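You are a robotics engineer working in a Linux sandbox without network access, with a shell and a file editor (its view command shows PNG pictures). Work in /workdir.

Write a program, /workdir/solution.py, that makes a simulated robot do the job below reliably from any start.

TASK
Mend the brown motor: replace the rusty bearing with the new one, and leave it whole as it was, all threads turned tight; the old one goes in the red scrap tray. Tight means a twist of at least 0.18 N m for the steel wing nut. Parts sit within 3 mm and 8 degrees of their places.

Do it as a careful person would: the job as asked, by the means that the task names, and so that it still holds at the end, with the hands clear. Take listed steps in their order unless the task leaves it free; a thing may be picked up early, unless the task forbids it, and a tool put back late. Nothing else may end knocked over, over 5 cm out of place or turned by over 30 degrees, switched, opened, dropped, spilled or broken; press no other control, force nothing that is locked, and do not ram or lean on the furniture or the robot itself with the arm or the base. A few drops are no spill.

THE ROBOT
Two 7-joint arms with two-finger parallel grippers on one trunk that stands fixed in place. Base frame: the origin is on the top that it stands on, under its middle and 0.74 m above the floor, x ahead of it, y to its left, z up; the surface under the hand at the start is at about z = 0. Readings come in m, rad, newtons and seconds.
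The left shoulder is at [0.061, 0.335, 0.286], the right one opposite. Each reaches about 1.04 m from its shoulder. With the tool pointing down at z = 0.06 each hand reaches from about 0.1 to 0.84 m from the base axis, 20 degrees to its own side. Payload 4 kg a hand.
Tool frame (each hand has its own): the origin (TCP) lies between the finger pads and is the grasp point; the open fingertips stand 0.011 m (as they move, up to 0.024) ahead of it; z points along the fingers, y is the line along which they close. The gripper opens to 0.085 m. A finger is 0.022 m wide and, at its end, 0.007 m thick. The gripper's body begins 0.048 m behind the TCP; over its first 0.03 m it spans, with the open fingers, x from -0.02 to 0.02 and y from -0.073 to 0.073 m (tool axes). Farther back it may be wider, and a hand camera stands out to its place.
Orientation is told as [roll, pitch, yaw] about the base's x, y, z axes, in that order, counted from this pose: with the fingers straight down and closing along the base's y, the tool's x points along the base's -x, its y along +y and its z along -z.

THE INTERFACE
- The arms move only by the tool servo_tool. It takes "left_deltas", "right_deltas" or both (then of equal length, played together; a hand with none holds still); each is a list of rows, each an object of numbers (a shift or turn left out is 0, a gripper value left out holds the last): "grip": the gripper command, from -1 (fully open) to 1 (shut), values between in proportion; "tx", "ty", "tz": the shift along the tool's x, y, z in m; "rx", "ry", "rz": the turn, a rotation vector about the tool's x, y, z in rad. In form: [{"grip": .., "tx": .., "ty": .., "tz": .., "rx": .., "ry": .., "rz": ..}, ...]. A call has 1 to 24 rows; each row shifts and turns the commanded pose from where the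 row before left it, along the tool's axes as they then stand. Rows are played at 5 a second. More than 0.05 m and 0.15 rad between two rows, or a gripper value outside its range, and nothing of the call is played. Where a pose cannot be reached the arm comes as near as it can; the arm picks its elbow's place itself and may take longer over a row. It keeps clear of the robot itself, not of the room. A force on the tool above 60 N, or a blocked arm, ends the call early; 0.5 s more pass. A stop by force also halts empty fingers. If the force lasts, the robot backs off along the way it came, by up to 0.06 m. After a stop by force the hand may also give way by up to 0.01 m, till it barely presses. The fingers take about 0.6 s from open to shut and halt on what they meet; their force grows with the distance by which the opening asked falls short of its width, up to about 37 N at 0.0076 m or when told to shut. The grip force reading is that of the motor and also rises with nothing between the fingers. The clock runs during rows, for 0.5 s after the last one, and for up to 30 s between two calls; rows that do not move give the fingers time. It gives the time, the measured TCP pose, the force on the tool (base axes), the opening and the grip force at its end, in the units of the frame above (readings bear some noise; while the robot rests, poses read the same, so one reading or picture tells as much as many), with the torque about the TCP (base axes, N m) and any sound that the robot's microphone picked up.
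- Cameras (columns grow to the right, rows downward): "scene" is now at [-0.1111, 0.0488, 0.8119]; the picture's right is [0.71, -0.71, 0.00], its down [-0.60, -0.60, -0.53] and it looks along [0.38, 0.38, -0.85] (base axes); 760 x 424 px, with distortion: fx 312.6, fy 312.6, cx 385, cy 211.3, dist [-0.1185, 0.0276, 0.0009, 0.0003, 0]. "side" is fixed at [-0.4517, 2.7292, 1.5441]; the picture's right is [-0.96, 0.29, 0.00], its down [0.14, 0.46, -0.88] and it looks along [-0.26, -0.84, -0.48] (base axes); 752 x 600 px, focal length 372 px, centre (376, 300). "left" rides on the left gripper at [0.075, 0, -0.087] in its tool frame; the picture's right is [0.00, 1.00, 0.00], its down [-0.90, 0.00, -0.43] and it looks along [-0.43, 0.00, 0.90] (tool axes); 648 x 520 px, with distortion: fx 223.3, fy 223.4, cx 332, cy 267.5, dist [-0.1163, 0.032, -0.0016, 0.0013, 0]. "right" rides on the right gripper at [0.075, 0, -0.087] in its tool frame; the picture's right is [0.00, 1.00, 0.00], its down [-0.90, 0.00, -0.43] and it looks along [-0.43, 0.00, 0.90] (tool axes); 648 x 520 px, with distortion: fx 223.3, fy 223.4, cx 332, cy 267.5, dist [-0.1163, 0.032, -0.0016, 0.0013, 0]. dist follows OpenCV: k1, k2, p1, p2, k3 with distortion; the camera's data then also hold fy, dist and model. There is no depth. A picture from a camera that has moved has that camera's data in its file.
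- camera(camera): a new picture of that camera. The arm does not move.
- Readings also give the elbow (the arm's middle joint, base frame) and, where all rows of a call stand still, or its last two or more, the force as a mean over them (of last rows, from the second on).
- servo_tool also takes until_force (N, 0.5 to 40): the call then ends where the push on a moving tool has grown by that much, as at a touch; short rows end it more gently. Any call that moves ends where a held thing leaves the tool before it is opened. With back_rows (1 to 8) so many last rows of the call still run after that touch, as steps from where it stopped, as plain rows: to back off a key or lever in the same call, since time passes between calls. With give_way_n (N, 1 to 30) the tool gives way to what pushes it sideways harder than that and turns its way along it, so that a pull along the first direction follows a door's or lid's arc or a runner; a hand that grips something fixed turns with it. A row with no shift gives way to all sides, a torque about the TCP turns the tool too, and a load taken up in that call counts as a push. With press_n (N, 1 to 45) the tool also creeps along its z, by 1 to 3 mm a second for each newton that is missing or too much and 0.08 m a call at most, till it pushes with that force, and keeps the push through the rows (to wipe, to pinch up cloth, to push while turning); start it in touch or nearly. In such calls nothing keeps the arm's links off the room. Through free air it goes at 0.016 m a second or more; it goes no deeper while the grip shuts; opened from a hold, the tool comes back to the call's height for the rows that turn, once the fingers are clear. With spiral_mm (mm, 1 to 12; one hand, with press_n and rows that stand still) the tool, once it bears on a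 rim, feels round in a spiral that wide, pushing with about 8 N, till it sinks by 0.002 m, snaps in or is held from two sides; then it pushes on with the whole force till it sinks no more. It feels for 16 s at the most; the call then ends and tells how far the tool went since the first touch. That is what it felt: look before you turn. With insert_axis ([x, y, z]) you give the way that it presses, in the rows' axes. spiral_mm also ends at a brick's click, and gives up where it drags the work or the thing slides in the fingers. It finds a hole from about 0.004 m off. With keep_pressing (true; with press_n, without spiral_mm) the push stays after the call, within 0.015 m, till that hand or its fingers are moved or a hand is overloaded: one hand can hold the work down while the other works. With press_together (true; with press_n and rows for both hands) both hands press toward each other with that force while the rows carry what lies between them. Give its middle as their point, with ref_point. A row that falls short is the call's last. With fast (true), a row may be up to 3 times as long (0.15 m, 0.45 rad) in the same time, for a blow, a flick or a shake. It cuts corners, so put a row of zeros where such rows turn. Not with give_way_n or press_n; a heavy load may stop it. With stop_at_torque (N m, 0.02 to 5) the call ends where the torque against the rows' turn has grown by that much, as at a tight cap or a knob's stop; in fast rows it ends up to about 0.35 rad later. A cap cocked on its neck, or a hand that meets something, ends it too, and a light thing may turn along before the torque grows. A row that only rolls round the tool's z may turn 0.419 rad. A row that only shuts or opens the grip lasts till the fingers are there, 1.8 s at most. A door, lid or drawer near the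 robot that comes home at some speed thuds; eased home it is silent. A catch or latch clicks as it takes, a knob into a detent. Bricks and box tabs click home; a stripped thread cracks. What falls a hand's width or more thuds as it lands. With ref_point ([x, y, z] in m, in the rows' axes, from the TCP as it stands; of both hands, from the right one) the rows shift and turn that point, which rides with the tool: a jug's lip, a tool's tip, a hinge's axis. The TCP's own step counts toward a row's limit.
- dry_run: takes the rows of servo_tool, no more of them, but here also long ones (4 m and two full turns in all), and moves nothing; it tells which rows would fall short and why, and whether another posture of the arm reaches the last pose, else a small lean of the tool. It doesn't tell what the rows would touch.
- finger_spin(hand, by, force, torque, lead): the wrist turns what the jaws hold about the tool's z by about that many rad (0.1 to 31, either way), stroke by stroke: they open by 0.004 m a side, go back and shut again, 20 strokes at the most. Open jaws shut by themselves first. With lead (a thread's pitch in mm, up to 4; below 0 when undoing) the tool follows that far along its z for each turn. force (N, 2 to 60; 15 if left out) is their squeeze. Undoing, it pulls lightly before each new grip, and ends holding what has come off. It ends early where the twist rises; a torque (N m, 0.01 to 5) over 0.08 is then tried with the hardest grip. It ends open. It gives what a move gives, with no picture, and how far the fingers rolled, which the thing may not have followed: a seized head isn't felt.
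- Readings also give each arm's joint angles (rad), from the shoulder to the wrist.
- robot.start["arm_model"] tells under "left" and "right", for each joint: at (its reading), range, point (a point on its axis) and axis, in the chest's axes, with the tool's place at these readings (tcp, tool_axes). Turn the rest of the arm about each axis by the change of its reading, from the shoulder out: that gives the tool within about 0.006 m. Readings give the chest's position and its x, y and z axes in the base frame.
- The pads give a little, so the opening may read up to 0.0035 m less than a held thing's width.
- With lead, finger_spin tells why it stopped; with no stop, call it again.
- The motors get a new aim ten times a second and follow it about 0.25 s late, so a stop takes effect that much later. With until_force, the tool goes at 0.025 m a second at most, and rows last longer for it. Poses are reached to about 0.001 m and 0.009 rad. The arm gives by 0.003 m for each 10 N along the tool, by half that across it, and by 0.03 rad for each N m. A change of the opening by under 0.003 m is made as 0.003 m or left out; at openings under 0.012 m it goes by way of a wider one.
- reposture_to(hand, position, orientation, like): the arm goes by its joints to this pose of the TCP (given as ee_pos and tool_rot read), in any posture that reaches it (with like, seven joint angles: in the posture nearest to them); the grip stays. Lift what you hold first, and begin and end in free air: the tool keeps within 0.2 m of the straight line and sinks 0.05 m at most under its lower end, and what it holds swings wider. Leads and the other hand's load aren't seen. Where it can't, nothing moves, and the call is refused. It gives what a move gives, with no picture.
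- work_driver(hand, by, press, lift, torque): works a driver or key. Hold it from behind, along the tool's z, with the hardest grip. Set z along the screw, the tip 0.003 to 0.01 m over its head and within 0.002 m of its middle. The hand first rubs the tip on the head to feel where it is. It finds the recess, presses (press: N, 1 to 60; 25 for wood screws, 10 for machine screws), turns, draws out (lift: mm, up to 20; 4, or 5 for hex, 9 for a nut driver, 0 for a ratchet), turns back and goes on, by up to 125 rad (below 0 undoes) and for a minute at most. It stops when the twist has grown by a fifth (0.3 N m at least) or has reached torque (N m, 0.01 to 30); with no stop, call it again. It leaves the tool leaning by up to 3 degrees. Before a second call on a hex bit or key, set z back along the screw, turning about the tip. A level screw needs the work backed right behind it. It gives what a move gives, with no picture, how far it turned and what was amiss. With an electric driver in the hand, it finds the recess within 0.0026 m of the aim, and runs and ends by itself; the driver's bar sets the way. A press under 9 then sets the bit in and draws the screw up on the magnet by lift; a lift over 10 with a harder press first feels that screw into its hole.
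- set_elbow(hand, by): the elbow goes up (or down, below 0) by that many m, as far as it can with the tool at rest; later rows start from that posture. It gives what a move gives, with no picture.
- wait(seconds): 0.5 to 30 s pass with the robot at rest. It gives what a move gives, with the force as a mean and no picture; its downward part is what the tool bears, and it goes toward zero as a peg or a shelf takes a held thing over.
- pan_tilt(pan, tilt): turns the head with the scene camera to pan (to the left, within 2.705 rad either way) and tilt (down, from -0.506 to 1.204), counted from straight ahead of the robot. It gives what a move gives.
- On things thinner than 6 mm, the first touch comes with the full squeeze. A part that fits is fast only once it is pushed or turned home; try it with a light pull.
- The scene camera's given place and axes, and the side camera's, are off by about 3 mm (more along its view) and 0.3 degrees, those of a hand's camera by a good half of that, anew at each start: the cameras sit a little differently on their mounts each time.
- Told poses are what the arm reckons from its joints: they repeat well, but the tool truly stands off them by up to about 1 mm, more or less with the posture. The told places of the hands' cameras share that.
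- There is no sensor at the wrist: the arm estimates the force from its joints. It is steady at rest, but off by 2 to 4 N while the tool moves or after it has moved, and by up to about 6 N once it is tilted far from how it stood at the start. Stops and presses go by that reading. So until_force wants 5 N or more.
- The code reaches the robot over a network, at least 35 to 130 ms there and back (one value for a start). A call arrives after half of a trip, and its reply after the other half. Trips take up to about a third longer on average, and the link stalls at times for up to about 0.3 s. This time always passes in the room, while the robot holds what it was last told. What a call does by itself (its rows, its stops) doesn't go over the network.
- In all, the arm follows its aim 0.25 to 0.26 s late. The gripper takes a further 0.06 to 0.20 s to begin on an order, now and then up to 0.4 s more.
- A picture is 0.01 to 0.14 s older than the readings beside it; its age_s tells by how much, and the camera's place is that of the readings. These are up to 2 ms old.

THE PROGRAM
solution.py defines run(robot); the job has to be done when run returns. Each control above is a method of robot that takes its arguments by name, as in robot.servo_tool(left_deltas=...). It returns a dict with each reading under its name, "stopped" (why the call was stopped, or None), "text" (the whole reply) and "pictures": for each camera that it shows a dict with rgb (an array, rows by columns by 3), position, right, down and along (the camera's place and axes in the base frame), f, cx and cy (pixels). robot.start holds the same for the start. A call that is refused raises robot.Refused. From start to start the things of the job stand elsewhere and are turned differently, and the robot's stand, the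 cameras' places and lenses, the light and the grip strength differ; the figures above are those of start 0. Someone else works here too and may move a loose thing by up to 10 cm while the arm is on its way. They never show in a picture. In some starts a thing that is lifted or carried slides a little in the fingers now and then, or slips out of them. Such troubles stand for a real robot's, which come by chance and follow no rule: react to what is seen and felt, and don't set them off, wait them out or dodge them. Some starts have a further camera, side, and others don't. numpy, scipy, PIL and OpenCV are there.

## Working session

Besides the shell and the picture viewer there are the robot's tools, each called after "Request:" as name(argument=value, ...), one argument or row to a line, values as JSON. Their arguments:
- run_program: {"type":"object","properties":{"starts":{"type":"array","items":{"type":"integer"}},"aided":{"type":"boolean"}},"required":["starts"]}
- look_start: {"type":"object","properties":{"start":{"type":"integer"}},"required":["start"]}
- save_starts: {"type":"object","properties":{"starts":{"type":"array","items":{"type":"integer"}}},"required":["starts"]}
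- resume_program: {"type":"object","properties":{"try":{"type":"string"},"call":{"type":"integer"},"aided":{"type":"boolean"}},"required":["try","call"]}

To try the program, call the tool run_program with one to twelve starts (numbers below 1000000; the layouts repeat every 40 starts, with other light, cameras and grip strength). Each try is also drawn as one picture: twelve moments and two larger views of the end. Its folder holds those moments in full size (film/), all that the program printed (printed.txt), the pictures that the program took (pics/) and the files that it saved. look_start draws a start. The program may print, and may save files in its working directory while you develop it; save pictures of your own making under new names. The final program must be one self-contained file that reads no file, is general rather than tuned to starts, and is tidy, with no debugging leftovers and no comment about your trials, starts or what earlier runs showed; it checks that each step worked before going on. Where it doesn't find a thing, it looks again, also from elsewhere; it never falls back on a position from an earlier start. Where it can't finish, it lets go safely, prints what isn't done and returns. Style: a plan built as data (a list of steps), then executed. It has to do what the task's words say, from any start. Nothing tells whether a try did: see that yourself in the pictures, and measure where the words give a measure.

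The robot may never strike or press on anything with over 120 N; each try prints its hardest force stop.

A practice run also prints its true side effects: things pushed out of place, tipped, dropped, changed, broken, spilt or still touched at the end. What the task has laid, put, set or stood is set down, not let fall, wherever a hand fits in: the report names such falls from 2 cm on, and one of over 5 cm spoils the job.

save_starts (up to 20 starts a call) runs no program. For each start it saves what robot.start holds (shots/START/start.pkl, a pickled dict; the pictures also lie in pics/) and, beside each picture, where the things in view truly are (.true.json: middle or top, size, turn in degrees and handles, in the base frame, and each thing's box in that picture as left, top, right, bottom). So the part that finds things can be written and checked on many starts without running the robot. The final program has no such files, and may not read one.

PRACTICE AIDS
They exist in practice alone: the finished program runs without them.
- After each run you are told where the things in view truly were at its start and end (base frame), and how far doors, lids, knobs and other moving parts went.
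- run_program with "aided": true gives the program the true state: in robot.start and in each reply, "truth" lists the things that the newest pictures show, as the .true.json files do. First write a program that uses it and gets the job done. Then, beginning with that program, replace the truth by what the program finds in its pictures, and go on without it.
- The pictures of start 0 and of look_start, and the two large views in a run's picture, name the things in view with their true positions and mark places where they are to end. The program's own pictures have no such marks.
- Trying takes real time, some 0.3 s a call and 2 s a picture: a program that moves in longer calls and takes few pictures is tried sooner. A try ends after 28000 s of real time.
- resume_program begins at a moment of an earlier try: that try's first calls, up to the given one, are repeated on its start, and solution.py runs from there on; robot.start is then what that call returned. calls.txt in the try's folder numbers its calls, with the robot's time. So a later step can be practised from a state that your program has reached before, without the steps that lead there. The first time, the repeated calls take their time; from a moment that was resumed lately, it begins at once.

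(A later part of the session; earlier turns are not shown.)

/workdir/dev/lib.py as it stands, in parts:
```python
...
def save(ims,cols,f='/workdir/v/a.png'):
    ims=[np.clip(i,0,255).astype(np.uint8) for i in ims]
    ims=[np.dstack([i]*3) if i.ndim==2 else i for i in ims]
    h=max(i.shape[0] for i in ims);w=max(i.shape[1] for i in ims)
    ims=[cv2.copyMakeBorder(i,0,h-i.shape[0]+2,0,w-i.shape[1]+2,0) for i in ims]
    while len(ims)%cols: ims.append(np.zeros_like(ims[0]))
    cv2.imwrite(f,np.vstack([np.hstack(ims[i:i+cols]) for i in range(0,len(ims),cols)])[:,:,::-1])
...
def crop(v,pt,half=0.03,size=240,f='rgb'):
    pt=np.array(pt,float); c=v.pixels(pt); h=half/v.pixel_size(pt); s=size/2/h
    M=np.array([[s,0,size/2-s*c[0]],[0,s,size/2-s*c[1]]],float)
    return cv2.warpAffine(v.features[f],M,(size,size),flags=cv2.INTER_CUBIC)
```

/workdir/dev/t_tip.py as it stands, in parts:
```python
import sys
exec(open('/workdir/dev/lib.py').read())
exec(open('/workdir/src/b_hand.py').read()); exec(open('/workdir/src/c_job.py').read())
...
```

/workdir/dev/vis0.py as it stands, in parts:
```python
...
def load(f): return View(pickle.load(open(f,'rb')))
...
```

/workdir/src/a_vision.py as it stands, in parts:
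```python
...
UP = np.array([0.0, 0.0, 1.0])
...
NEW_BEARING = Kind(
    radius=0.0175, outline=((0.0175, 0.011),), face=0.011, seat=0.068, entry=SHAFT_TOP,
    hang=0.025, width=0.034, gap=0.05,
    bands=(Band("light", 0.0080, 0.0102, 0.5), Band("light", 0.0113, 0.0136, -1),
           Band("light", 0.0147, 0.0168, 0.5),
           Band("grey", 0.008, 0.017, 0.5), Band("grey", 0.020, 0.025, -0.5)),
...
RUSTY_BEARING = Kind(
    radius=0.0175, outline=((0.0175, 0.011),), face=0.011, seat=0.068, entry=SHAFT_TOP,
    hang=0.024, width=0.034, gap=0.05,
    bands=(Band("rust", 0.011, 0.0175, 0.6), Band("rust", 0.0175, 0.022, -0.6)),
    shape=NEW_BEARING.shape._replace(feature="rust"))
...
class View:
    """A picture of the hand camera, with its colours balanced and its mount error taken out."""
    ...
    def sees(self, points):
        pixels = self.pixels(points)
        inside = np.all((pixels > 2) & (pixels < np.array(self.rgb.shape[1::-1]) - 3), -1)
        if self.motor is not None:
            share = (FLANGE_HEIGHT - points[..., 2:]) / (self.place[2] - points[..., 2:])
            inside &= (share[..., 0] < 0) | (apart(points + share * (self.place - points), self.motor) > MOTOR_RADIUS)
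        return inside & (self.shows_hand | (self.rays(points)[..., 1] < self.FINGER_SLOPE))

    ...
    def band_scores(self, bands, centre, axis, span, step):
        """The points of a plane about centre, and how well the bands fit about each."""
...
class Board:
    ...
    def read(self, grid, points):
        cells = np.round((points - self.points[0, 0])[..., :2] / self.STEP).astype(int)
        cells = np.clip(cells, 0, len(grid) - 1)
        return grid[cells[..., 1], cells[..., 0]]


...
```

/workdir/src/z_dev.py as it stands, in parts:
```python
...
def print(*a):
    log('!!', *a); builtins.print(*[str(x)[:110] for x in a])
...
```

```bash
cd /workdir && grep -n "^def \|^class \|^PLAN\|^[A-Z_]* = " solution.py | head -220
```

```text
16:UP = np.array([0.0, 0.0, 1.0])
17:THIRD = 2 * np.pi / 3
23:def polar(radius, angle):
28:def at_height(point, z):
32:def apart(a, b):
37:def way(start, end):
42:def angle_of(direction):
46:def nearest_alike(angle, near, period):
50:def tilt_of(axis):
54:def plane_axes(axis):
60:def plane_grid(centre, axis, count, step):
66:def leaning(tilt, heading):
71:def rounds(*circles):
76:def leaning_axes(tilts, count):
83:BOARD_TOP = 0.009
84:BOARD_MIDDLE = np.array([0.0, -0.015])      # along and across the board, from the motor's axis
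85:BOARD_HALF = np.array([0.35, 0.17])
86:BOARD_COLOUR = np.array([180.0, 148.0, 95.0])
92:WING = np.array([(radius, side, height) for side in (-1.5, 1.5) for radius, height in (
107:class Kind:
122:MOTOR = Kind(
126:COVER = Kind(
134:CANOPY = Kind(
141:NEW_BEARING = Kind(
149:RUSTY_BEARING = Kind(
154:NUT = Kind(
159:STUD_OR_NUT_BANDS = (Band("grey", 0.0, 0.005, 1), Band("grey", 0.007, 0.011, -1))
160:STUD_BANDS = (Band("grey", 0.0, 0.0028, 1), Band("grey", 0.0028, 0.0055, -1))
161:HOLE_BANDS = (Band("green", 0.0, 0.0032, 1), Band("green", 0.0036, 0.0065, -1))
168:class View:
281:def best_match(views, bands, face, near, span, step, heights=None, axes=(UP,), allowed=None):
297:def match_leaning(views, kind, near, span):
309:def match_shape(view, kind, near, span, step, stances):
333:def shape_middle(kind, pose):
339:def fit_shape(view, kind, near, span, tilts=None):
347:def fit_edges(views, edges, pose, freedoms, count=90):
370:def fit_mount(views, foot, mount):
391:def threefold_angle(view, bands, centre, axis=UP):
402:def find_tray(view, near, span):
419:class Board:
473:def find_motor(view, near, span):
488:class Setback(Exception):
492:class Hand:
694:LEVEL = 0.07                # a part that leans less than this can go onto the shaft
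695:FALLEN = 1.0                # a part that leans more than this lies on its side
697:TOPPLE_SHARE = 0.45         # of those leans; that much lets a bearing topple from its edge
698:OVER_FLANGE = NUT.seat + Hand.FINGER_TIP + 0.003    # the lowest that the TCP goes round a stud
699:WRIST_SWING = 2.7           # either way from the middle of its range
700:TIGHT_TWIST = 0.45          # over twice what is asked for, as the reading is rough
704:class Part:
717:class Job:
1571:NUT_NAMES = ["first wing nut", "second wing nut", "third wing nut"]
1572:NUT_TRIES = 0.001 * np.array(sorted(product(range(-2, 3), repeat=2), key=np.linalg.norm)[:13])
1573:PARTS = {"canopy": CANOPY, "cover": COVER, "rusty bearing": RUSTY_BEARING, "new bearing": NEW_BEARING,
1577:PLAN = [
1594:TRIES = 8
1597:def carry_out(robot, job, step):
1616:def run(robot):
```

```bash
cd /workdir && sed -n 100,280p solution.py && sed -n 1565,1625p solution.py && ls runs/034_start1002/pics | head -20 && ls runs/034_start1002/pics | wc -l && cat runs/034_start1002/pics/$(ls runs/034_start1002/pics | grep json | sed -n 8p)
```

```text
# A thing that can lie on its side is also found by its shape: the convex solids that make it up,
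# the feature in which it stands out, and the tilts at which it can rest.
# Its waist is the height over the foot, and the width, at which it is then taken.
Shape = namedtuple("Shape", "solids feature tilts waist width reversible", defaults=[False])


@dataclass(frozen=True, eq=False)
class Kind:
    radius: float
    outline: tuple          # radii and heights of cylinders that hold it
    face: float             # height over the foot of the plane in which the bands lie
    bands: tuple = ()
    edges: tuple = ()
    shape: Shape = None
    seat: float = 0.0       # height of the foot in the whole motor
    entry: float = 0.0      # height of the foot at which it meets its shaft or stud
    hang: float = 0.0       # how far under the TCP the foot is held
    width: float = 0.0      # between the pads
    gap: float = 0.0        # opening with which the fingers pass it
    squeeze: float = 0.0    # opening asked for to hold it


MOTOR = Kind(
    radius=MOTOR_RADIUS, outline=((MOTOR_RADIUS, STUD_TOP), (0.008, SHAFT_TOP)), face=0.0, seat=0.0484,
    bands=(Band("light", 0.057, 0.065, 1), Band("light", 0.068, 0.080, -1)),
    edges=(Edge("blue", 0.0660, 0.0, -1), Edge("blue", 0.0559, 0.0, 1)))
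COVER = Kind(
    radius=MOTOR_RADIUS, outline=((MOTOR_RADIUS, 0.018), (0.048, 0.036), (0.025, 0.048)),
    face=0.0171, seat=0.048, entry=0.086,
    hang=0.052, width=0.045, gap=0.07,
    bands=(Band("green", 0.0485, 0.052, 1), Band("green", 0.036, 0.046, -0.5),
           Band("green", 0.055, 0.090, -0.8), Band("green", 0.099, 0.106, 0.3)),
    edges=(Edge("gold", 0.0479, 0.0173, 1), Edge("gold", 0.0525, 0.0170, -1),
           Edge("gold", 0.0958, 0.0029, 1)))
CANOPY = Kind(
    radius=0.0275, outline=((0.0275, 0.024),), face=0.024, seat=0.096, entry=SHAFT_TOP,
    hang=0.032, width=0.053, gap=0.075, squeeze=0.045,
    bands=(Band("light", 0.025, 0.027, 1), Band("light", 0.029, 0.034, -0.7),
           Band("light", 0.018, 0.023, -0.3)),
    edges=(Edge("blue", 0.02726, 0.0242, -1), Edge("blue", 0.02474, 0.0242, 1)),
    shape=Shape([rounds((0.0175, 0), (0.0275, 0.024))], "pale", (0, 1.18, np.pi), 0.022, 0.053))
NEW_BEARING = Kind(
    radius=0.0175, outline=((0.0175, 0.011),), face=0.011, seat=0.068, entry=SHAFT_TOP,
    hang=0.025, width=0.034, gap=0.05,
    bands=(Band("light", 0.0080, 0.0102, 0.5), Band("light", 0.0113, 0.0136, -1),
           Band("light", 0.0147, 0.0168, 0.5),
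           Band("grey", 0.008, 0.017, 0.5), Band("grey", 0.020, 0.025, -0.5)),
    edges=(Edge("blue", 0.01408, 0.0109, 1), Edge("blue", 0.01075, 0.0109, -1)),
    shape=Shape([rounds((0.0175, 0), (0.0175, 0.011))], "pale", (0, np.pi / 2), 0.0055, 0.034, True))
RUSTY_BEARING = Kind(
    radius=0.0175, outline=((0.0175, 0.011),), face=0.011, seat=0.068, entry=SHAFT_TOP,
    hang=0.024, width=0.034, gap=0.05,
    bands=(Band("rust", 0.011, 0.0175, 0.6), Band("rust", 0.0175, 0.022, -0.6)),
    shape=NEW_BEARING.shape._replace(feature="rust"))
NUT = Kind(
    radius=0.0145, outline=((0.0145, 0.018),), face=0.008, seat=0.051, entry=STUD_TOP,
    hang=0.0245, width=0.0125, gap=0.024,
    shape=Shape([rounds((0.00635, 0), (0.00635, 0.008)), WING, WING * [-1, 1, 1]],
                "pale", (0, 2.06), 0.014, 0.029))
STUD_OR_NUT_BANDS = (Band("grey", 0.0, 0.005, 1), Band("grey", 0.007, 0.011, -1))
STUD_BANDS = (Band("grey", 0.0, 0.0028, 1), Band("grey", 0.0028, 0.0055, -1))
HOLE_BANDS = (Band("green", 0.0, 0.0032, 1), Band("green", 0.0036, 0.0065, -1))
CLEAR_BANDS, CLEAR_SHAPE = 0.2, 0.5         # scores from which a thing counts as seen


# ------------------------------------------------------------------ pictures


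class View:
    """A picture of the hand camera, with its colours balanced and its mount error taken out."""

    FINGER_SLOPE = 0.085    # the fingers stand in the picture below this ray

    def __init__(self, picture, mount, gains):
        self.rgb = (picture["rgb"] * gains).astype(np.float32)
        self.told_place = np.array(picture["position"], float)
        self.told_axes = Rotation.from_matrix(
            np.column_stack([picture["right"], picture["down"], picture["along"]])).as_matrix()
        self.focal = np.array([picture["f"], picture.get("fy", picture["f"])])
        self.middle = np.array([picture["cx"], picture["cy"]])
        self.lens = picture.get("dist", np.zeros(5))
        self.shows_hand = False
        self.motor = None       # where known, its flange hides what lies under it
        self.remount(mount)
        red, green, blue = np.log(cv2.GaussianBlur(self.rgb, (0, 0), 0.5) + 8).transpose(2, 0, 1)
        self.features = {
            "rgb": self.rgb,
            "blue": self.rgb[..., 2].copy(),
            "gold": self.rgb[..., 1] - 0.9 * self.rgb[..., 2],
            "light": blue.copy(),
            "grey": blue - red,
            "pale": np.clip((0.41 - np.hypot(np.maximum(red - green, 2.5 * (green - red)), green - blue)) / 0.2, 0, 1),
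            "red": red - green,
            "yellow": green - blue,
            "green": 2 * green - red - blue,
            "crimson": np.clip((red + blue - 2 * green - 0.25) / 0.12, 0, 1),
            "rust": np.clip(np.minimum(red - green - 0.3, green - blue - 0.2) / 0.3, 0, 1),
        }

    def remount(self, mount):
        self.place = self.told_place + self.told_axes @ mount[:3]
        self.axes = self.told_axes @ Rotation.from_rotvec(mount[3:]).as_matrix()

    def rays(self, points):
        local = (points - self.place) @ self.axes
        return np.clip(local / np.maximum(local[..., 2:], 1e-3), -4, 4)

    def pixels(self, points):
        x, y, _ = np.moveaxis(self.rays(points), -1, 0)
        k1, k2, p1, p2, k3 = self.lens
        r2 = x * x + y * y
        radial = 1 + r2 * (k1 + r2 * (k2 + r2 * k3))
        bent = np.stack([x * radial + 2 * p1 * x * y + p2 * (r2 + 2 * x * x),
                         y * radial + 2 * p2 * x * y + p1 * (r2 + 2 * y * y)], -1)
        return (bent * self.focal + self.middle).astype(np.float32)

    def sees(self, points):
        pixels = self.pixels(points)
        inside = np.all((pixels > 2) & (pixels < np.array(self.rgb.shape[1::-1]) - 3), -1)
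        if self.motor is not None:
            share = (FLANGE_HEIGHT - points[..., 2:]) / (self.place[2] - points[..., 2:])
            inside &= (share[..., 0] < 0) | (apart(points + share * (self.place - points), self.motor) > MOTOR_RADIUS)
        return inside & (self.shows_hand | (self.rays(points)[..., 1] < self.FINGER_SLOPE))

    def sample(self, feature, points):
        return cv2.remap(self.features[feature], self.pixels(points), None, cv2.INTER_CUBIC)

    def pixel_size(self, point):
        return np.linalg.norm(point - self.place) / self.focal[0]

    def band_scores(self, bands, centre, axis, span, step):
        """The points of a plane about centre, and how well the bands fit about each."""
        pad = int(max(band.outer for band in bands) / step) + 2
        points = plane_grid(centre, axis, int(span / step) + pad, step)
        seen = self.sees(points).astype(np.float32)
        radius = np.hypot(*np.mgrid[-pad:pad + 1, -pad:pad + 1]) * step
        samples = {name: self.sample(name, points) * seen for name in {b.feature for b in bands}}
        scores, shown = 0, True
        for band in bands:
            ring = (np.clip((radius - band.inner) / step + 0.5, 0, 1)
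                    * np.clip((band.outer - radius) / step + 0.5, 0, 1))
            ring /= ring.sum()
            share = cv2.filter2D(seen, -1, ring)
            mean = cv2.filter2D(samples[band.feature], -1, ring) / np.maximum(share, 0.01)
            scores, shown = scores + band.weight * mean, shown & (share > 0.6)
        return points[pad:-pad, pad:-pad], (scores * shown)[pad:-pad, pad:-pad]

    def shadow(self, solids, centre, count, step):
        """What solids hide of a level grid about centre."""
        mask = np.zeros((2 * count + 1, 2 * count + 1), np.uint8)
        for solid in solids:
            ways = solid - self.place
            hits = self.place + ways * (centre[2] - self.place[2]) / ways[:, 2:]
            corners = np.round(16 * ((hits - centre)[:, :2] / step + count)).astype(np.int32)
            cv2.fillConvexPoly(mask, cv2.convexHull(corners), 1, shift=4)
        return mask

    def trace(self, edge, foot, axis, reach, count):
        """The rays to an edge, looked for within reach of where it should be."""
        centre = foot + edge.height * axis
        step = self.pixel_size(centre) / 3
        radii = edge.radius + np.arange(-reach - 6 * step, reach + 6 * step, step)
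        spokes = polar(1, np.arange(3 * count) * THIRD / count)[:, :2] @ np.array(plane_axes(axis))
        profiles = self.sample(edge.feature, centre + spokes[:, None] * radii[:, None])
        profiles = gaussian_filter(profiles, (1.2, 2), mode=("wrap", "nearest"))[::3]
        slopes, radii = edge.rise * np.gradient(profiles, axis=1)[:, 5:-5], radii[5:-5]
        best = np.clip(slopes.argmax(1), 1, len(radii) - 2)
        before, peak, after = (slopes[np.arange(count), best + k] for k in (-1, 0, 1))
        shift = 0.5 * (before - after) / np.minimum(before - 2 * peak + after, -1e-9)
        points = centre + spokes[::3] * (radii[best] + step * np.clip(shift, -1, 1))[:, None]
        sharp = (peak >= np.maximum(before, after)) & (peak > 0.25 * np.percentile(peak, 75))
        return self.rays(points[sharp & (peak > 0) & self.sees(points)])

    def misses(self, rays, edge, foot, axis):
        """By how many pixels the rays miss the edge."""
        centre = foot + edge.height * axis
        ways = rays @ self.axes.T
        hits = self.place + ways * (((centre - self.place) @ axis) / (ways @ axis))[:, None]
        return (np.linalg.norm(hits - centre, axis=1) - edge.radius) / self.pixel_size(centre)


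            hand.play([hand.grip_row(max(self.load.kind.gap, hand.opening + 0.011))])
        hand.play(hand.rows_to_height(max(hand.aim[2], SURVEY_HEIGHT), 0.02))


# ------------------------------------------------------------------ the plan

NUT_NAMES = ["first wing nut", "second wing nut", "third wing nut"]
NUT_TRIES = 0.001 * np.array(sorted(product(range(-2, 3), repeat=2), key=np.linalg.norm)[:13])
PARTS = {"canopy": CANOPY, "cover": COVER, "rusty bearing": RUSTY_BEARING, "new bearing": NEW_BEARING,
         **{name: NUT for name in NUT_NAMES}}

Step = namedtuple("Step", "text action arguments")
PLAN = [
    Step("find the motor", Job.survey, ()),
    Step("find the new bearing", Job.look_for, ("new bearing",)),
    Step("choose a place for the cover", Job.map_board, ()),
    Step("take the canopy off", Job.take_off, ("canopy",)),
    *[Step(f"take the {name} off", Job.unscrew, (name,)) for name in NUT_NAMES],
    Step("make room for the cover", Job.clear_cover_spot, ()),
    Step("take the cover off", Job.take_off, ("cover",)),
    Step("lay the rusty bearing in the red tray", Job.scrap, ("rusty bearing",)),
    Step("see that it lies there", Job.check_tray, ("rusty bearing",)),
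    Step("fit the new bearing", Job.put_on, ("new bearing",)),
    Step("put the cover back", Job.put_on, ("cover",)),
    *[step for name in NUT_NAMES for step in (
        Step(f"set the {name} on its stud", Job.set_on_stud, (name,)),
        Step(f"turn the {name} tight", Job.tighten, (name,)))],
    Step("put the canopy back", Job.put_on, ("canopy",)),
]
TRIES = 8


def carry_out(robot, job, step):
    """Try a step till it has worked; tell whether it has."""
    for _ in range(TRIES):
        try:
            step.action(job, *step.arguments)
            return True
        except (Setback, robot.Refused) as setback:
            print(f"{step.text}: {setback}")
        for _ in range(TRIES):
            try:
                job.recover()
                break
            except (Setback, robot.Refused) as setback:
                print(f"freeing the hand: {setback}")
        else:
            return False
    return False


def run(robot):
    job = Job(robot)
    for index, step in enumerate(PLAN):
        if not carry_out(robot, job, step):
            print("Not done: " + "; ".join(left.text for left in PLAN[index:]) + ".")
            break
    else:
        print("The motor is mended.")
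    job.withdraw()
000_left.json
000_left.png
000_right.json
000_right.png
000_scene.json
000_scene.png
000_side.json
000_side.png
005_left.json
005_left.png
008_left.json
008_left.png
013_left.json
013_left.png
018_left.json
018_left.png
023_left.json
023_left.png
028_left.json
028_left.png
162
{"position": [0.541, 0.505, 0.2615], "right": [-0.6752, -0.7377, 0.0], "down": [-0.6652, 0.6089, 0.4322], "along": [-0.3189, 0.2918, -0.9018], "f": 223.3, "cx": 332.0, "cy": 267.5, "fy": 223.4, "dist": [-0.1163, 0.032, -0.0016, 0.0013, 0], "model": "radial", "age_s": 0.086}
```

```bash
cd /workdir && ls shots | tr '\n' ' ' && python3 - <<'E'
import json
d=json.load(open('/workdir/shots/2/pics/000_left.true.json'))
d=d if isinstance(d,list) else d.get('things',d)
for t in d: print({k:t[k] for k in t if k in('name','centre','top','middle')})
E
grep -n camera runs/034_start1002/calls.txt | head -5; tail -3 runs/034_start1002/calls.txt | cut -c1-200
```

```text
0 1 10 11 12 13 14 15 16 17 18 19 2 20 21 22 23 24 25 26 27 28 29 3 30 31 32 33 34 35 36 37 38 39 4 5 6 7 8 9 {'name': 'new bearing', 'centre': [0.323, 0.518, 0.019]}
{'name': 'motor top cover', 'centre': [0.484, 0.555, 0.072]}
{'name': 'cream canopy', 'centre': [0.484, 0.555, 0.108]}
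{'name': 'steel wing nut', 'centre': [0.546, 0.494, 0.06]}
{'name': 'steel wing nut', 'centre': [0.507, 0.639, 0.06]}
{'name': 'steel wing nut', 'centre': [0.401, 0.533, 0.06]}
{'name': 'red scrap tray', 'top': [0.226, 0.417, 0.013]}
{'name': 'blue work t-shirt', 'centre': [0.258, 0.078, 0.044]}
{'name': 'ceiling fan motor', 'centre': [0.484, 0.555, 0.071]}
{'name': 'ceiling fan job board', 'centre': [0.495, 0.544, 0.016]}
{'name': 'red scrap tray', 'centre': [0.226, 0.417, 0.02]}
{'name': 'bright starting coil', 'centre': [0.152, -0.11, 0.034]}
{'name': 'dark running coil', 'centre': [0.103, -0.06, 0.034]}
{'name': 'dark running coil', 'centre': [0.117, -0.145, 0.034]}
4:4 5.5 s camera
7:7 8.4 s camera
11:11 15.4 s camera
15:15 20.0 s camera
19:19 24.7 s camera
609 1300.8 s wait
610 1300.9 s camera
611 1305.9 s servo_tool
```

```bash
cd /workdir && cat > dev/seated.py <<'E'
exec(open('/workdir/dev/lib.py').read())
import sys
def axis_of(n):
    d=json.load(open(f'/workdir/shots/{n%40}/pics/000_left.true.json')); d=d if isinstance(d,list) else d.get('things',d)
    return np.array([t for t in d if t['name']=='motor top cover'][0]['centre'])
rows=[]
for run in sys.argv[1:]:
    n=int(run.split('start')[1]); a=axis_of(n); out=[]
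    for f in sorted(glob.glob(f'/workdir/runs/{run}/pics/*_left.json')):
        p=json.load(open(f)); p['rgb']=cv2.imread(f[:-4]+'png')[:,:,::-1].copy()
        v=View(p,np.zeros(6),np.ones(3))
        c=np.array([a[0],a[1],0.079])
        if not v.sees(c): continue
        pts,sc=v.band_scores(NEW_BEARING.bands,c,UP,0.008,0.0005)
        pr,sr=v.band_scores(RUSTY_BEARING.bands,c,UP,0.008,0.0005)
        out.append((os.path.basename(f)[:3],sc.max(),sr.max(),v,c))
    b=max(out,key=lambda o:o[1]); r=max(out,key=lambda o:o[2])
    print(run,'rusty best',r[0],round(float(r[2]),2),'new best',b[0],round(float(b[1]),2))
    ims=[]
    for o in (r,b,out[-1]):
        im=np.clip(crop(o[3],o[4],0.05 if o is not out[-1] else 0.12,330),0,255).astype(np.uint8).copy()
        cv2.putText(im,f'{n} #{o[0]}',(4,16),0,0.55,(255,0,0),2); ims.append(im)
    rows+=ims
save(rows,6)
E
python3 dev/seated.py 034_start1002 034_start1004 034_start1009 034_start1011
```

```text
034_start1002 rusty best 291 0.37 new best 384 0.9
034_start1004 rusty best 286 0.39 new best 359 0.94
034_start1009 rusty best 296 0.32 new best 355 0.91
034_start1011 rusty best 301 0.33 new best 364 0.95
```

View /workdir/v/a.png

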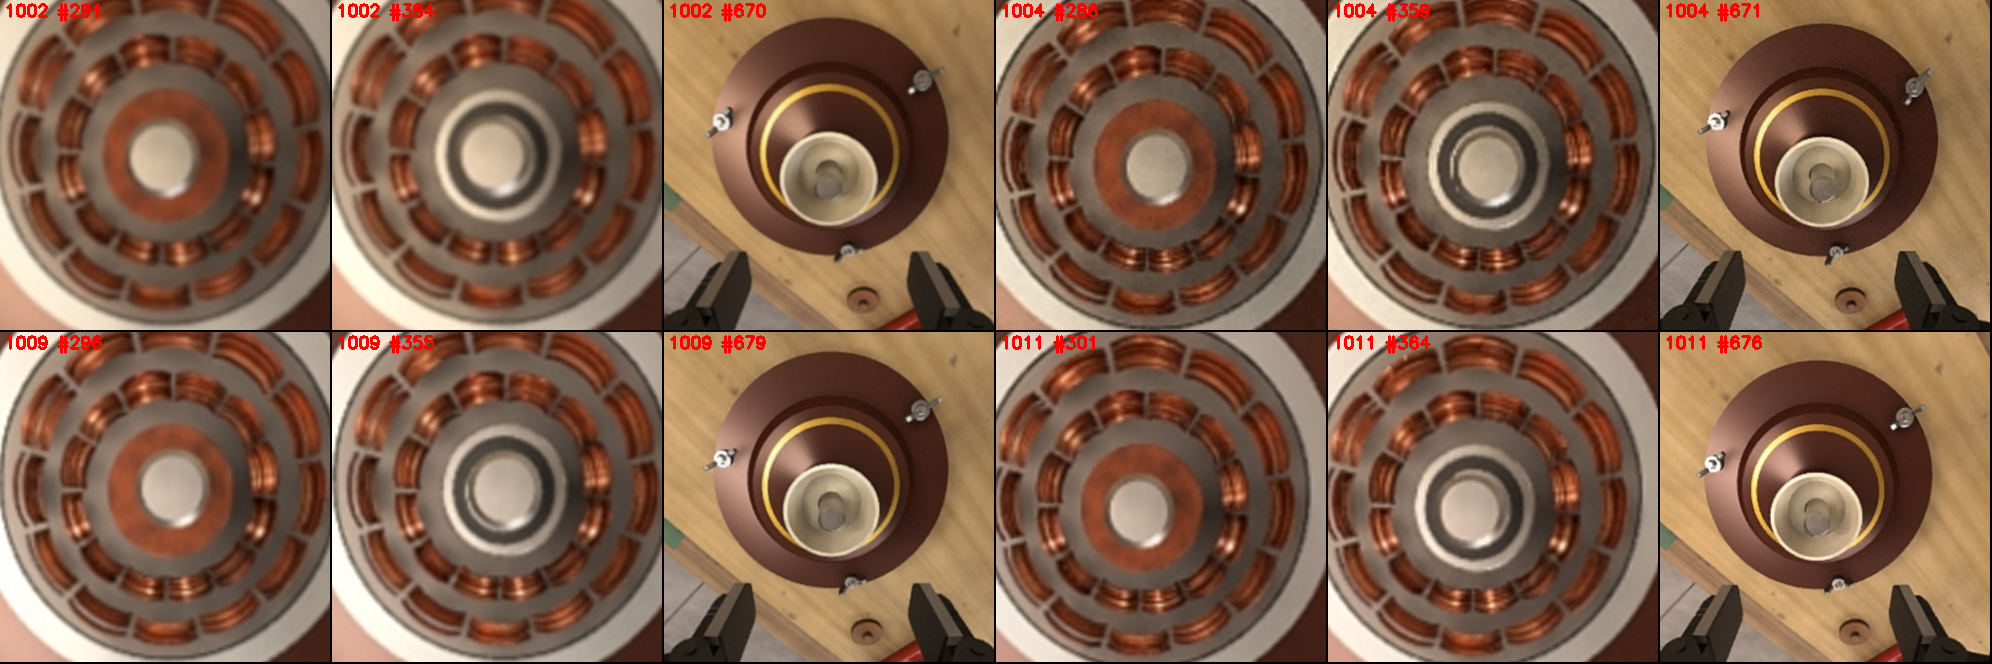

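```bash
cd /workdir && cat runs/034_start1005/printed.txt && sed -n 486,720p solution.py
```

```text
set the second wing nut on its stud: the fingers missed the second wing nut
The motor is mended.


class Setback(Exception):
    """A step did not go as it should. It may be begun anew."""


class Hand:
    """The left hand, fingers down, and its camera."""

    FULL_OPENING = 0.085
    FINGER_TIP = 0.024                      # ahead of the TCP, at the most
    FINGER_WIDTH, FINGER_LINK = 0.022, 0.057
    CAMERA_OUT = 0.075                      # along the tool's x
    ROW_SHIFT, ROW_TURN, ROW_ROLL = 0.045, 0.14, 0.41
    WRIST_REACH = (0.262, 0.712)            # from the shoulder
    EASY_POSTURE = [0.0, 0.5, 0.0, 1.3, 0.0, 1.4, 0.0]
    DOWN = np.diag([-1.0, 1.0, -1.0])
    ROW_KEYS = ("tx", "ty", "tz", "rx", "ry", "rz")
    # How finely the arm follows its aim: sideways, in height, in tilt and in yaw.
    GRAIN = ((slice(0, 2), 0.0008), (slice(2, 3), 0.0008), (slice(3, 5), 0.009), (slice(5, 6), 0.0065))

    def __init__(self, robot):
        self.robot, self.reading = robot, robot.start
        model = robot.start["arm_model"]["left"]
        self.shoulder = np.add(robot.start["chest position"], model["point"][1])
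        self.length = np.linalg.norm(np.subtract(model["point"][5], model["tcp"]))
        self.easy_yaw = self.reading["left_tool_rot"][2] + self.wrist
        self.mount, self.gains = np.zeros(6), np.ones(3)
        self.aim, self.aim_axes = self.place, self.axes

    @property
    def place(self):
        return np.array(self.reading["left_ee_pos"])

    @property
    def axes(self):
        return Rotation.from_euler("xyz", self.reading["left_tool_rot"]).as_matrix() @ self.DOWN

    @property
    def wrist(self):
        return self.reading["left_joint angles"][6]

    @property
    def yaw(self):
        return nearest_alike(self.reading["left_tool_rot"][2], self.easy_yaw - self.wrist, 2 * np.pi)

    @property
    def middle_yaw(self):
        """The yaw with the wrist in the middle of its range, as the arm now stands."""
        return self.yaw + self.wrist

    @property
    def wound_up(self):
        """Whether the shoulder has gone over to the side on which it runs out of travel."""
        swivel, pitch = self.reading["left_joint angles"][:2]
        return abs(swivel) > (1.9 if pitch < -0.1 else 2.7)

    @property
    def opening(self):
        return self.reading["left_opening"]

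    @property
    def outline(self):
        """Radii about the tool's axis, and how far under the TCP the hand comes within each."""
        jaw = self.opening / 2
        return [(jaw + 0.016, self.FINGER_TIP), (jaw + 0.04, 0.0), (0.075, -0.045), (0.1, -0.065)]

    @property
    def twist(self):
        """The torque against a clockwise turn."""
        return self.reading["left_moment"][2]

    def back_for(self, yaw, lean):
        """From the TCP to the wrist, with the tool leaning toward its camera by lean."""
        return self.length * (np.cos(lean) * UP - polar(np.sin(lean), yaw))

    def spare_reach(self, wrists):
        reach = np.linalg.norm(wrists - self.shoulder, axis=-1)
        return np.minimum(reach - self.WRIST_REACH[0], self.WRIST_REACH[1] - reach)

    def axes_for(self, place, yaw, lean=0.0, approach=0.0):
        """The tool's axes, swung to or from the shoulder by the least with which the arm gets there."""
        angles = sorted(np.arange(-100, 101) * 0.005, key=abs)
        swings = Rotation.from_rotvec(np.outer(angles, np.cross(UP, way(self.shoulder, place))))
        wrists = place + swings.apply(self.back_for(yaw, lean))
        reached = np.minimum(self.spare_reach(wrists), self.spare_reach(wrists + approach)) > 0
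        return (swings[reached.argmax()] * Rotation.from_euler("yz", [-lean, yaw])).as_matrix() @ self.DOWN

    def tip_at(self, opening):
        """How far the fingertips stand ahead of the TCP."""
        return self.FINGER_TIP - self.FINGER_LINK + np.sqrt(self.FINGER_LINK ** 2 - (opening / 2 - 0.0055) ** 2)

    def rows_through(self, poses, step=ROW_SHIFT, turn_step=ROW_TURN):
        """Rows from the present aim through the given places and axes."""
        place, axes, rows = self.aim, self.aim_axes, []
        for goal, goal_axes in poses:
            turn = Rotation.from_matrix(axes.T @ goal_axes).as_rotvec()
            count = 1 + int(max(np.linalg.norm(goal - place) / step, np.linalg.norm(turn) / turn_step))
            for _ in range(count):
                values = np.r_[axes.T @ (goal - place), turn] / count
                rows.append(dict(zip(self.ROW_KEYS, values.tolist())))
                axes = axes @ Rotation.from_rotvec(turn / count).as_matrix()
            place = goal
        return rows

    def reaches(self, poses):
        """Whether the arm can go through the poses without meeting its limits or the robot."""
        rows = self.rows_through(poses, np.inf, np.inf)
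        return "would fall short:" not in self.robot.dry_run(left_deltas=rows)["text"]

    def roll_rows(self, turn, step=ROW_ROLL):
        """Rows that add this turn to the yaw."""
        count = 1 + int(abs(turn) / step)
        return [{"rz": float(-turn / count)}] * count

    def grip_row(self, opening):
        return {"grip": 1 - 2 * opening / self.FULL_OPENING}

    def follow(self, rows):
        """Carry the aim along rows just played; where the tool is further off than its grain, trust the tool."""
        for row in rows:
            values = np.array([row.get(key, 0.0) for key in self.ROW_KEYS])
            self.aim = self.aim + self.aim_axes @ values[:3]
            self.aim_axes = self.aim_axes @ Rotation.from_rotvec(values[3:]).as_matrix()
        lead = np.r_[self.aim - self.place, Rotation.from_matrix(self.aim_axes @ self.axes.T).as_rotvec()]
        for group, grain in self.GRAIN:
            size = np.linalg.norm(lead[group])
            if size > grain:
                lead[group] *= 0.0 if size > 3 * grain else 0.5 * grain / size
        self.aim, self.aim_axes = self.place + lead[:3], Rotation.from_rotvec(lead[3:]).as_matrix() @ self.axes

    def play(self, rows, **options):
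        """Play rows; tell whether they were stopped on the way."""
        for first in range(0, len(rows), 24):
            self.reading = self.robot.servo_tool(left_deltas=rows[first:first + 24], **options)
            self.follow(rows[first:first + 24])
            if self.reading["stopped"]:
                return True
        return False

    def go(self, rows):
        """Play rows that nothing should stop."""
        if self.play(rows):
            raise Setback(self.reading["stopped"])

    def settle(self, place, axes):
        """Take out what is left of the way to a pose."""
        for _ in range(4):
            there = np.allclose(self.aim, place, atol=1e-4) and np.allclose(self.aim_axes, axes, atol=1e-3)
            if there or np.linalg.norm(self.reading["left_ft_force"]) > 10:
                break
            self.go(self.rows_through([(place, axes)]) + [{}])
        if np.linalg.norm(place - self.place) > 0.003:
            raise Setback("the arm does not get to its place")

    def unwind(self, yaw):
        """Go back to an easy posture, high in free air."""
        height = 0.33
        self.play(self.rows_to_height(max(height, self.aim[2]), 0.025))
        place = at_height(self.shoulder + 0.45 * way(self.shoulder, self.place), height)
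        self.reading = self.robot.reposture_to(hand="left", position=place.tolist(),
                                               orientation=[0.0, 0.0, float(yaw)], like=self.EASY_POSTURE)
        self.aim, self.aim_axes = self.place, self.axes

    def turn_to(self, yaw):
        self.go(self.roll_rows(yaw - self.yaw) + [{}])

    def rows_to_height(self, z, step):
        return self.rows_through([(at_height(self.aim, z), self.aim_axes)], step)

    def rise_to(self, z, step=ROW_SHIFT):
        if z > self.aim[2] + 0.001:
            self.go(self.rows_to_height(z, step))

    def feel_toward(self, place, step, force, within=np.inf):
        """Go straight to a place, or till something bears; tell whether it does.

        The force is only an estimate: a touch that is not within some way of the place has to come twice.
        """
        for _ in range(6):
            before = self.place
            touched = self.play(self.rows_through([(place, self.aim_axes)], step) + [{}], until_force=force)
            left, gone = np.linalg.norm([place - self.place, before - self.place], axis=1)
            if not touched or left < within or gone < 0.002:
                break
        return touched

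    def feel_down(self, z, step, force=6, within=np.inf):
        return self.feel_toward(at_height(self.aim, z), step, force, within)

    def feel_round(self):
        """Let a held part that bears on the shaft's end find its way onto it."""
        self.play([{}] * 6, press_n=8, spiral_mm=4)

    def grip(self, opening):
        self.go([self.grip_row(opening)])

    def wait(self, seconds):
        self.reading = self.robot.wait(seconds=seconds)

    def view(self):
        self.wait(0.5)
        return View(self.robot.camera(camera="left")["pictures"]["left"], self.mount, self.gains)


# ------------------------------------------------------------------ the job

LOOK_HEIGHT, SURVEY_HEIGHT = 0.175, 0.27
LEVEL = 0.07                # a part that leans less than this can go onto the shaft
FALLEN = 1.0                # a part that leans more than this lies on its side
TIP_IN, TIP_OUT = 0.61, -0.91       # the hand's leans when it takes such a part and when it stands it up
TOPPLE_SHARE = 0.45         # of those leans; that much lets a bearing topple from its edge
OVER_FLANGE = NUT.seat + Hand.FINGER_TIP + 0.003    # the lowest that the TCP goes round a stud
WRIST_SWING = 2.7           # either way from the middle of its range
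TIGHT_TWIST = 0.45          # over twice what is asked for, as the reading is rough


@dataclass
class Part:
    name: str
    kind: Kind
    foot: np.ndarray = None     # where it was last seen or felt
    tilt: float = 0.0           # by which it leans there
    turn: float = 0.0           # by which the hand has turned it; while it is held, less the hand's yaw
    failed_grips: list = field(default_factory=list)    # the foot and the hand's yaw of each

    def failed_yaws(self):
        """The yaws of the grips that failed where the part now is."""
        return [yaw for foot, yaw in self.failed_grips if apart(foot, self.foot) < 0.005]


class Job:
    def __init__(self, robot):
        self.hand = Hand(robot)
        self.parts = {name: Part(name, kind) for name, kind in PARTS.items()}
```

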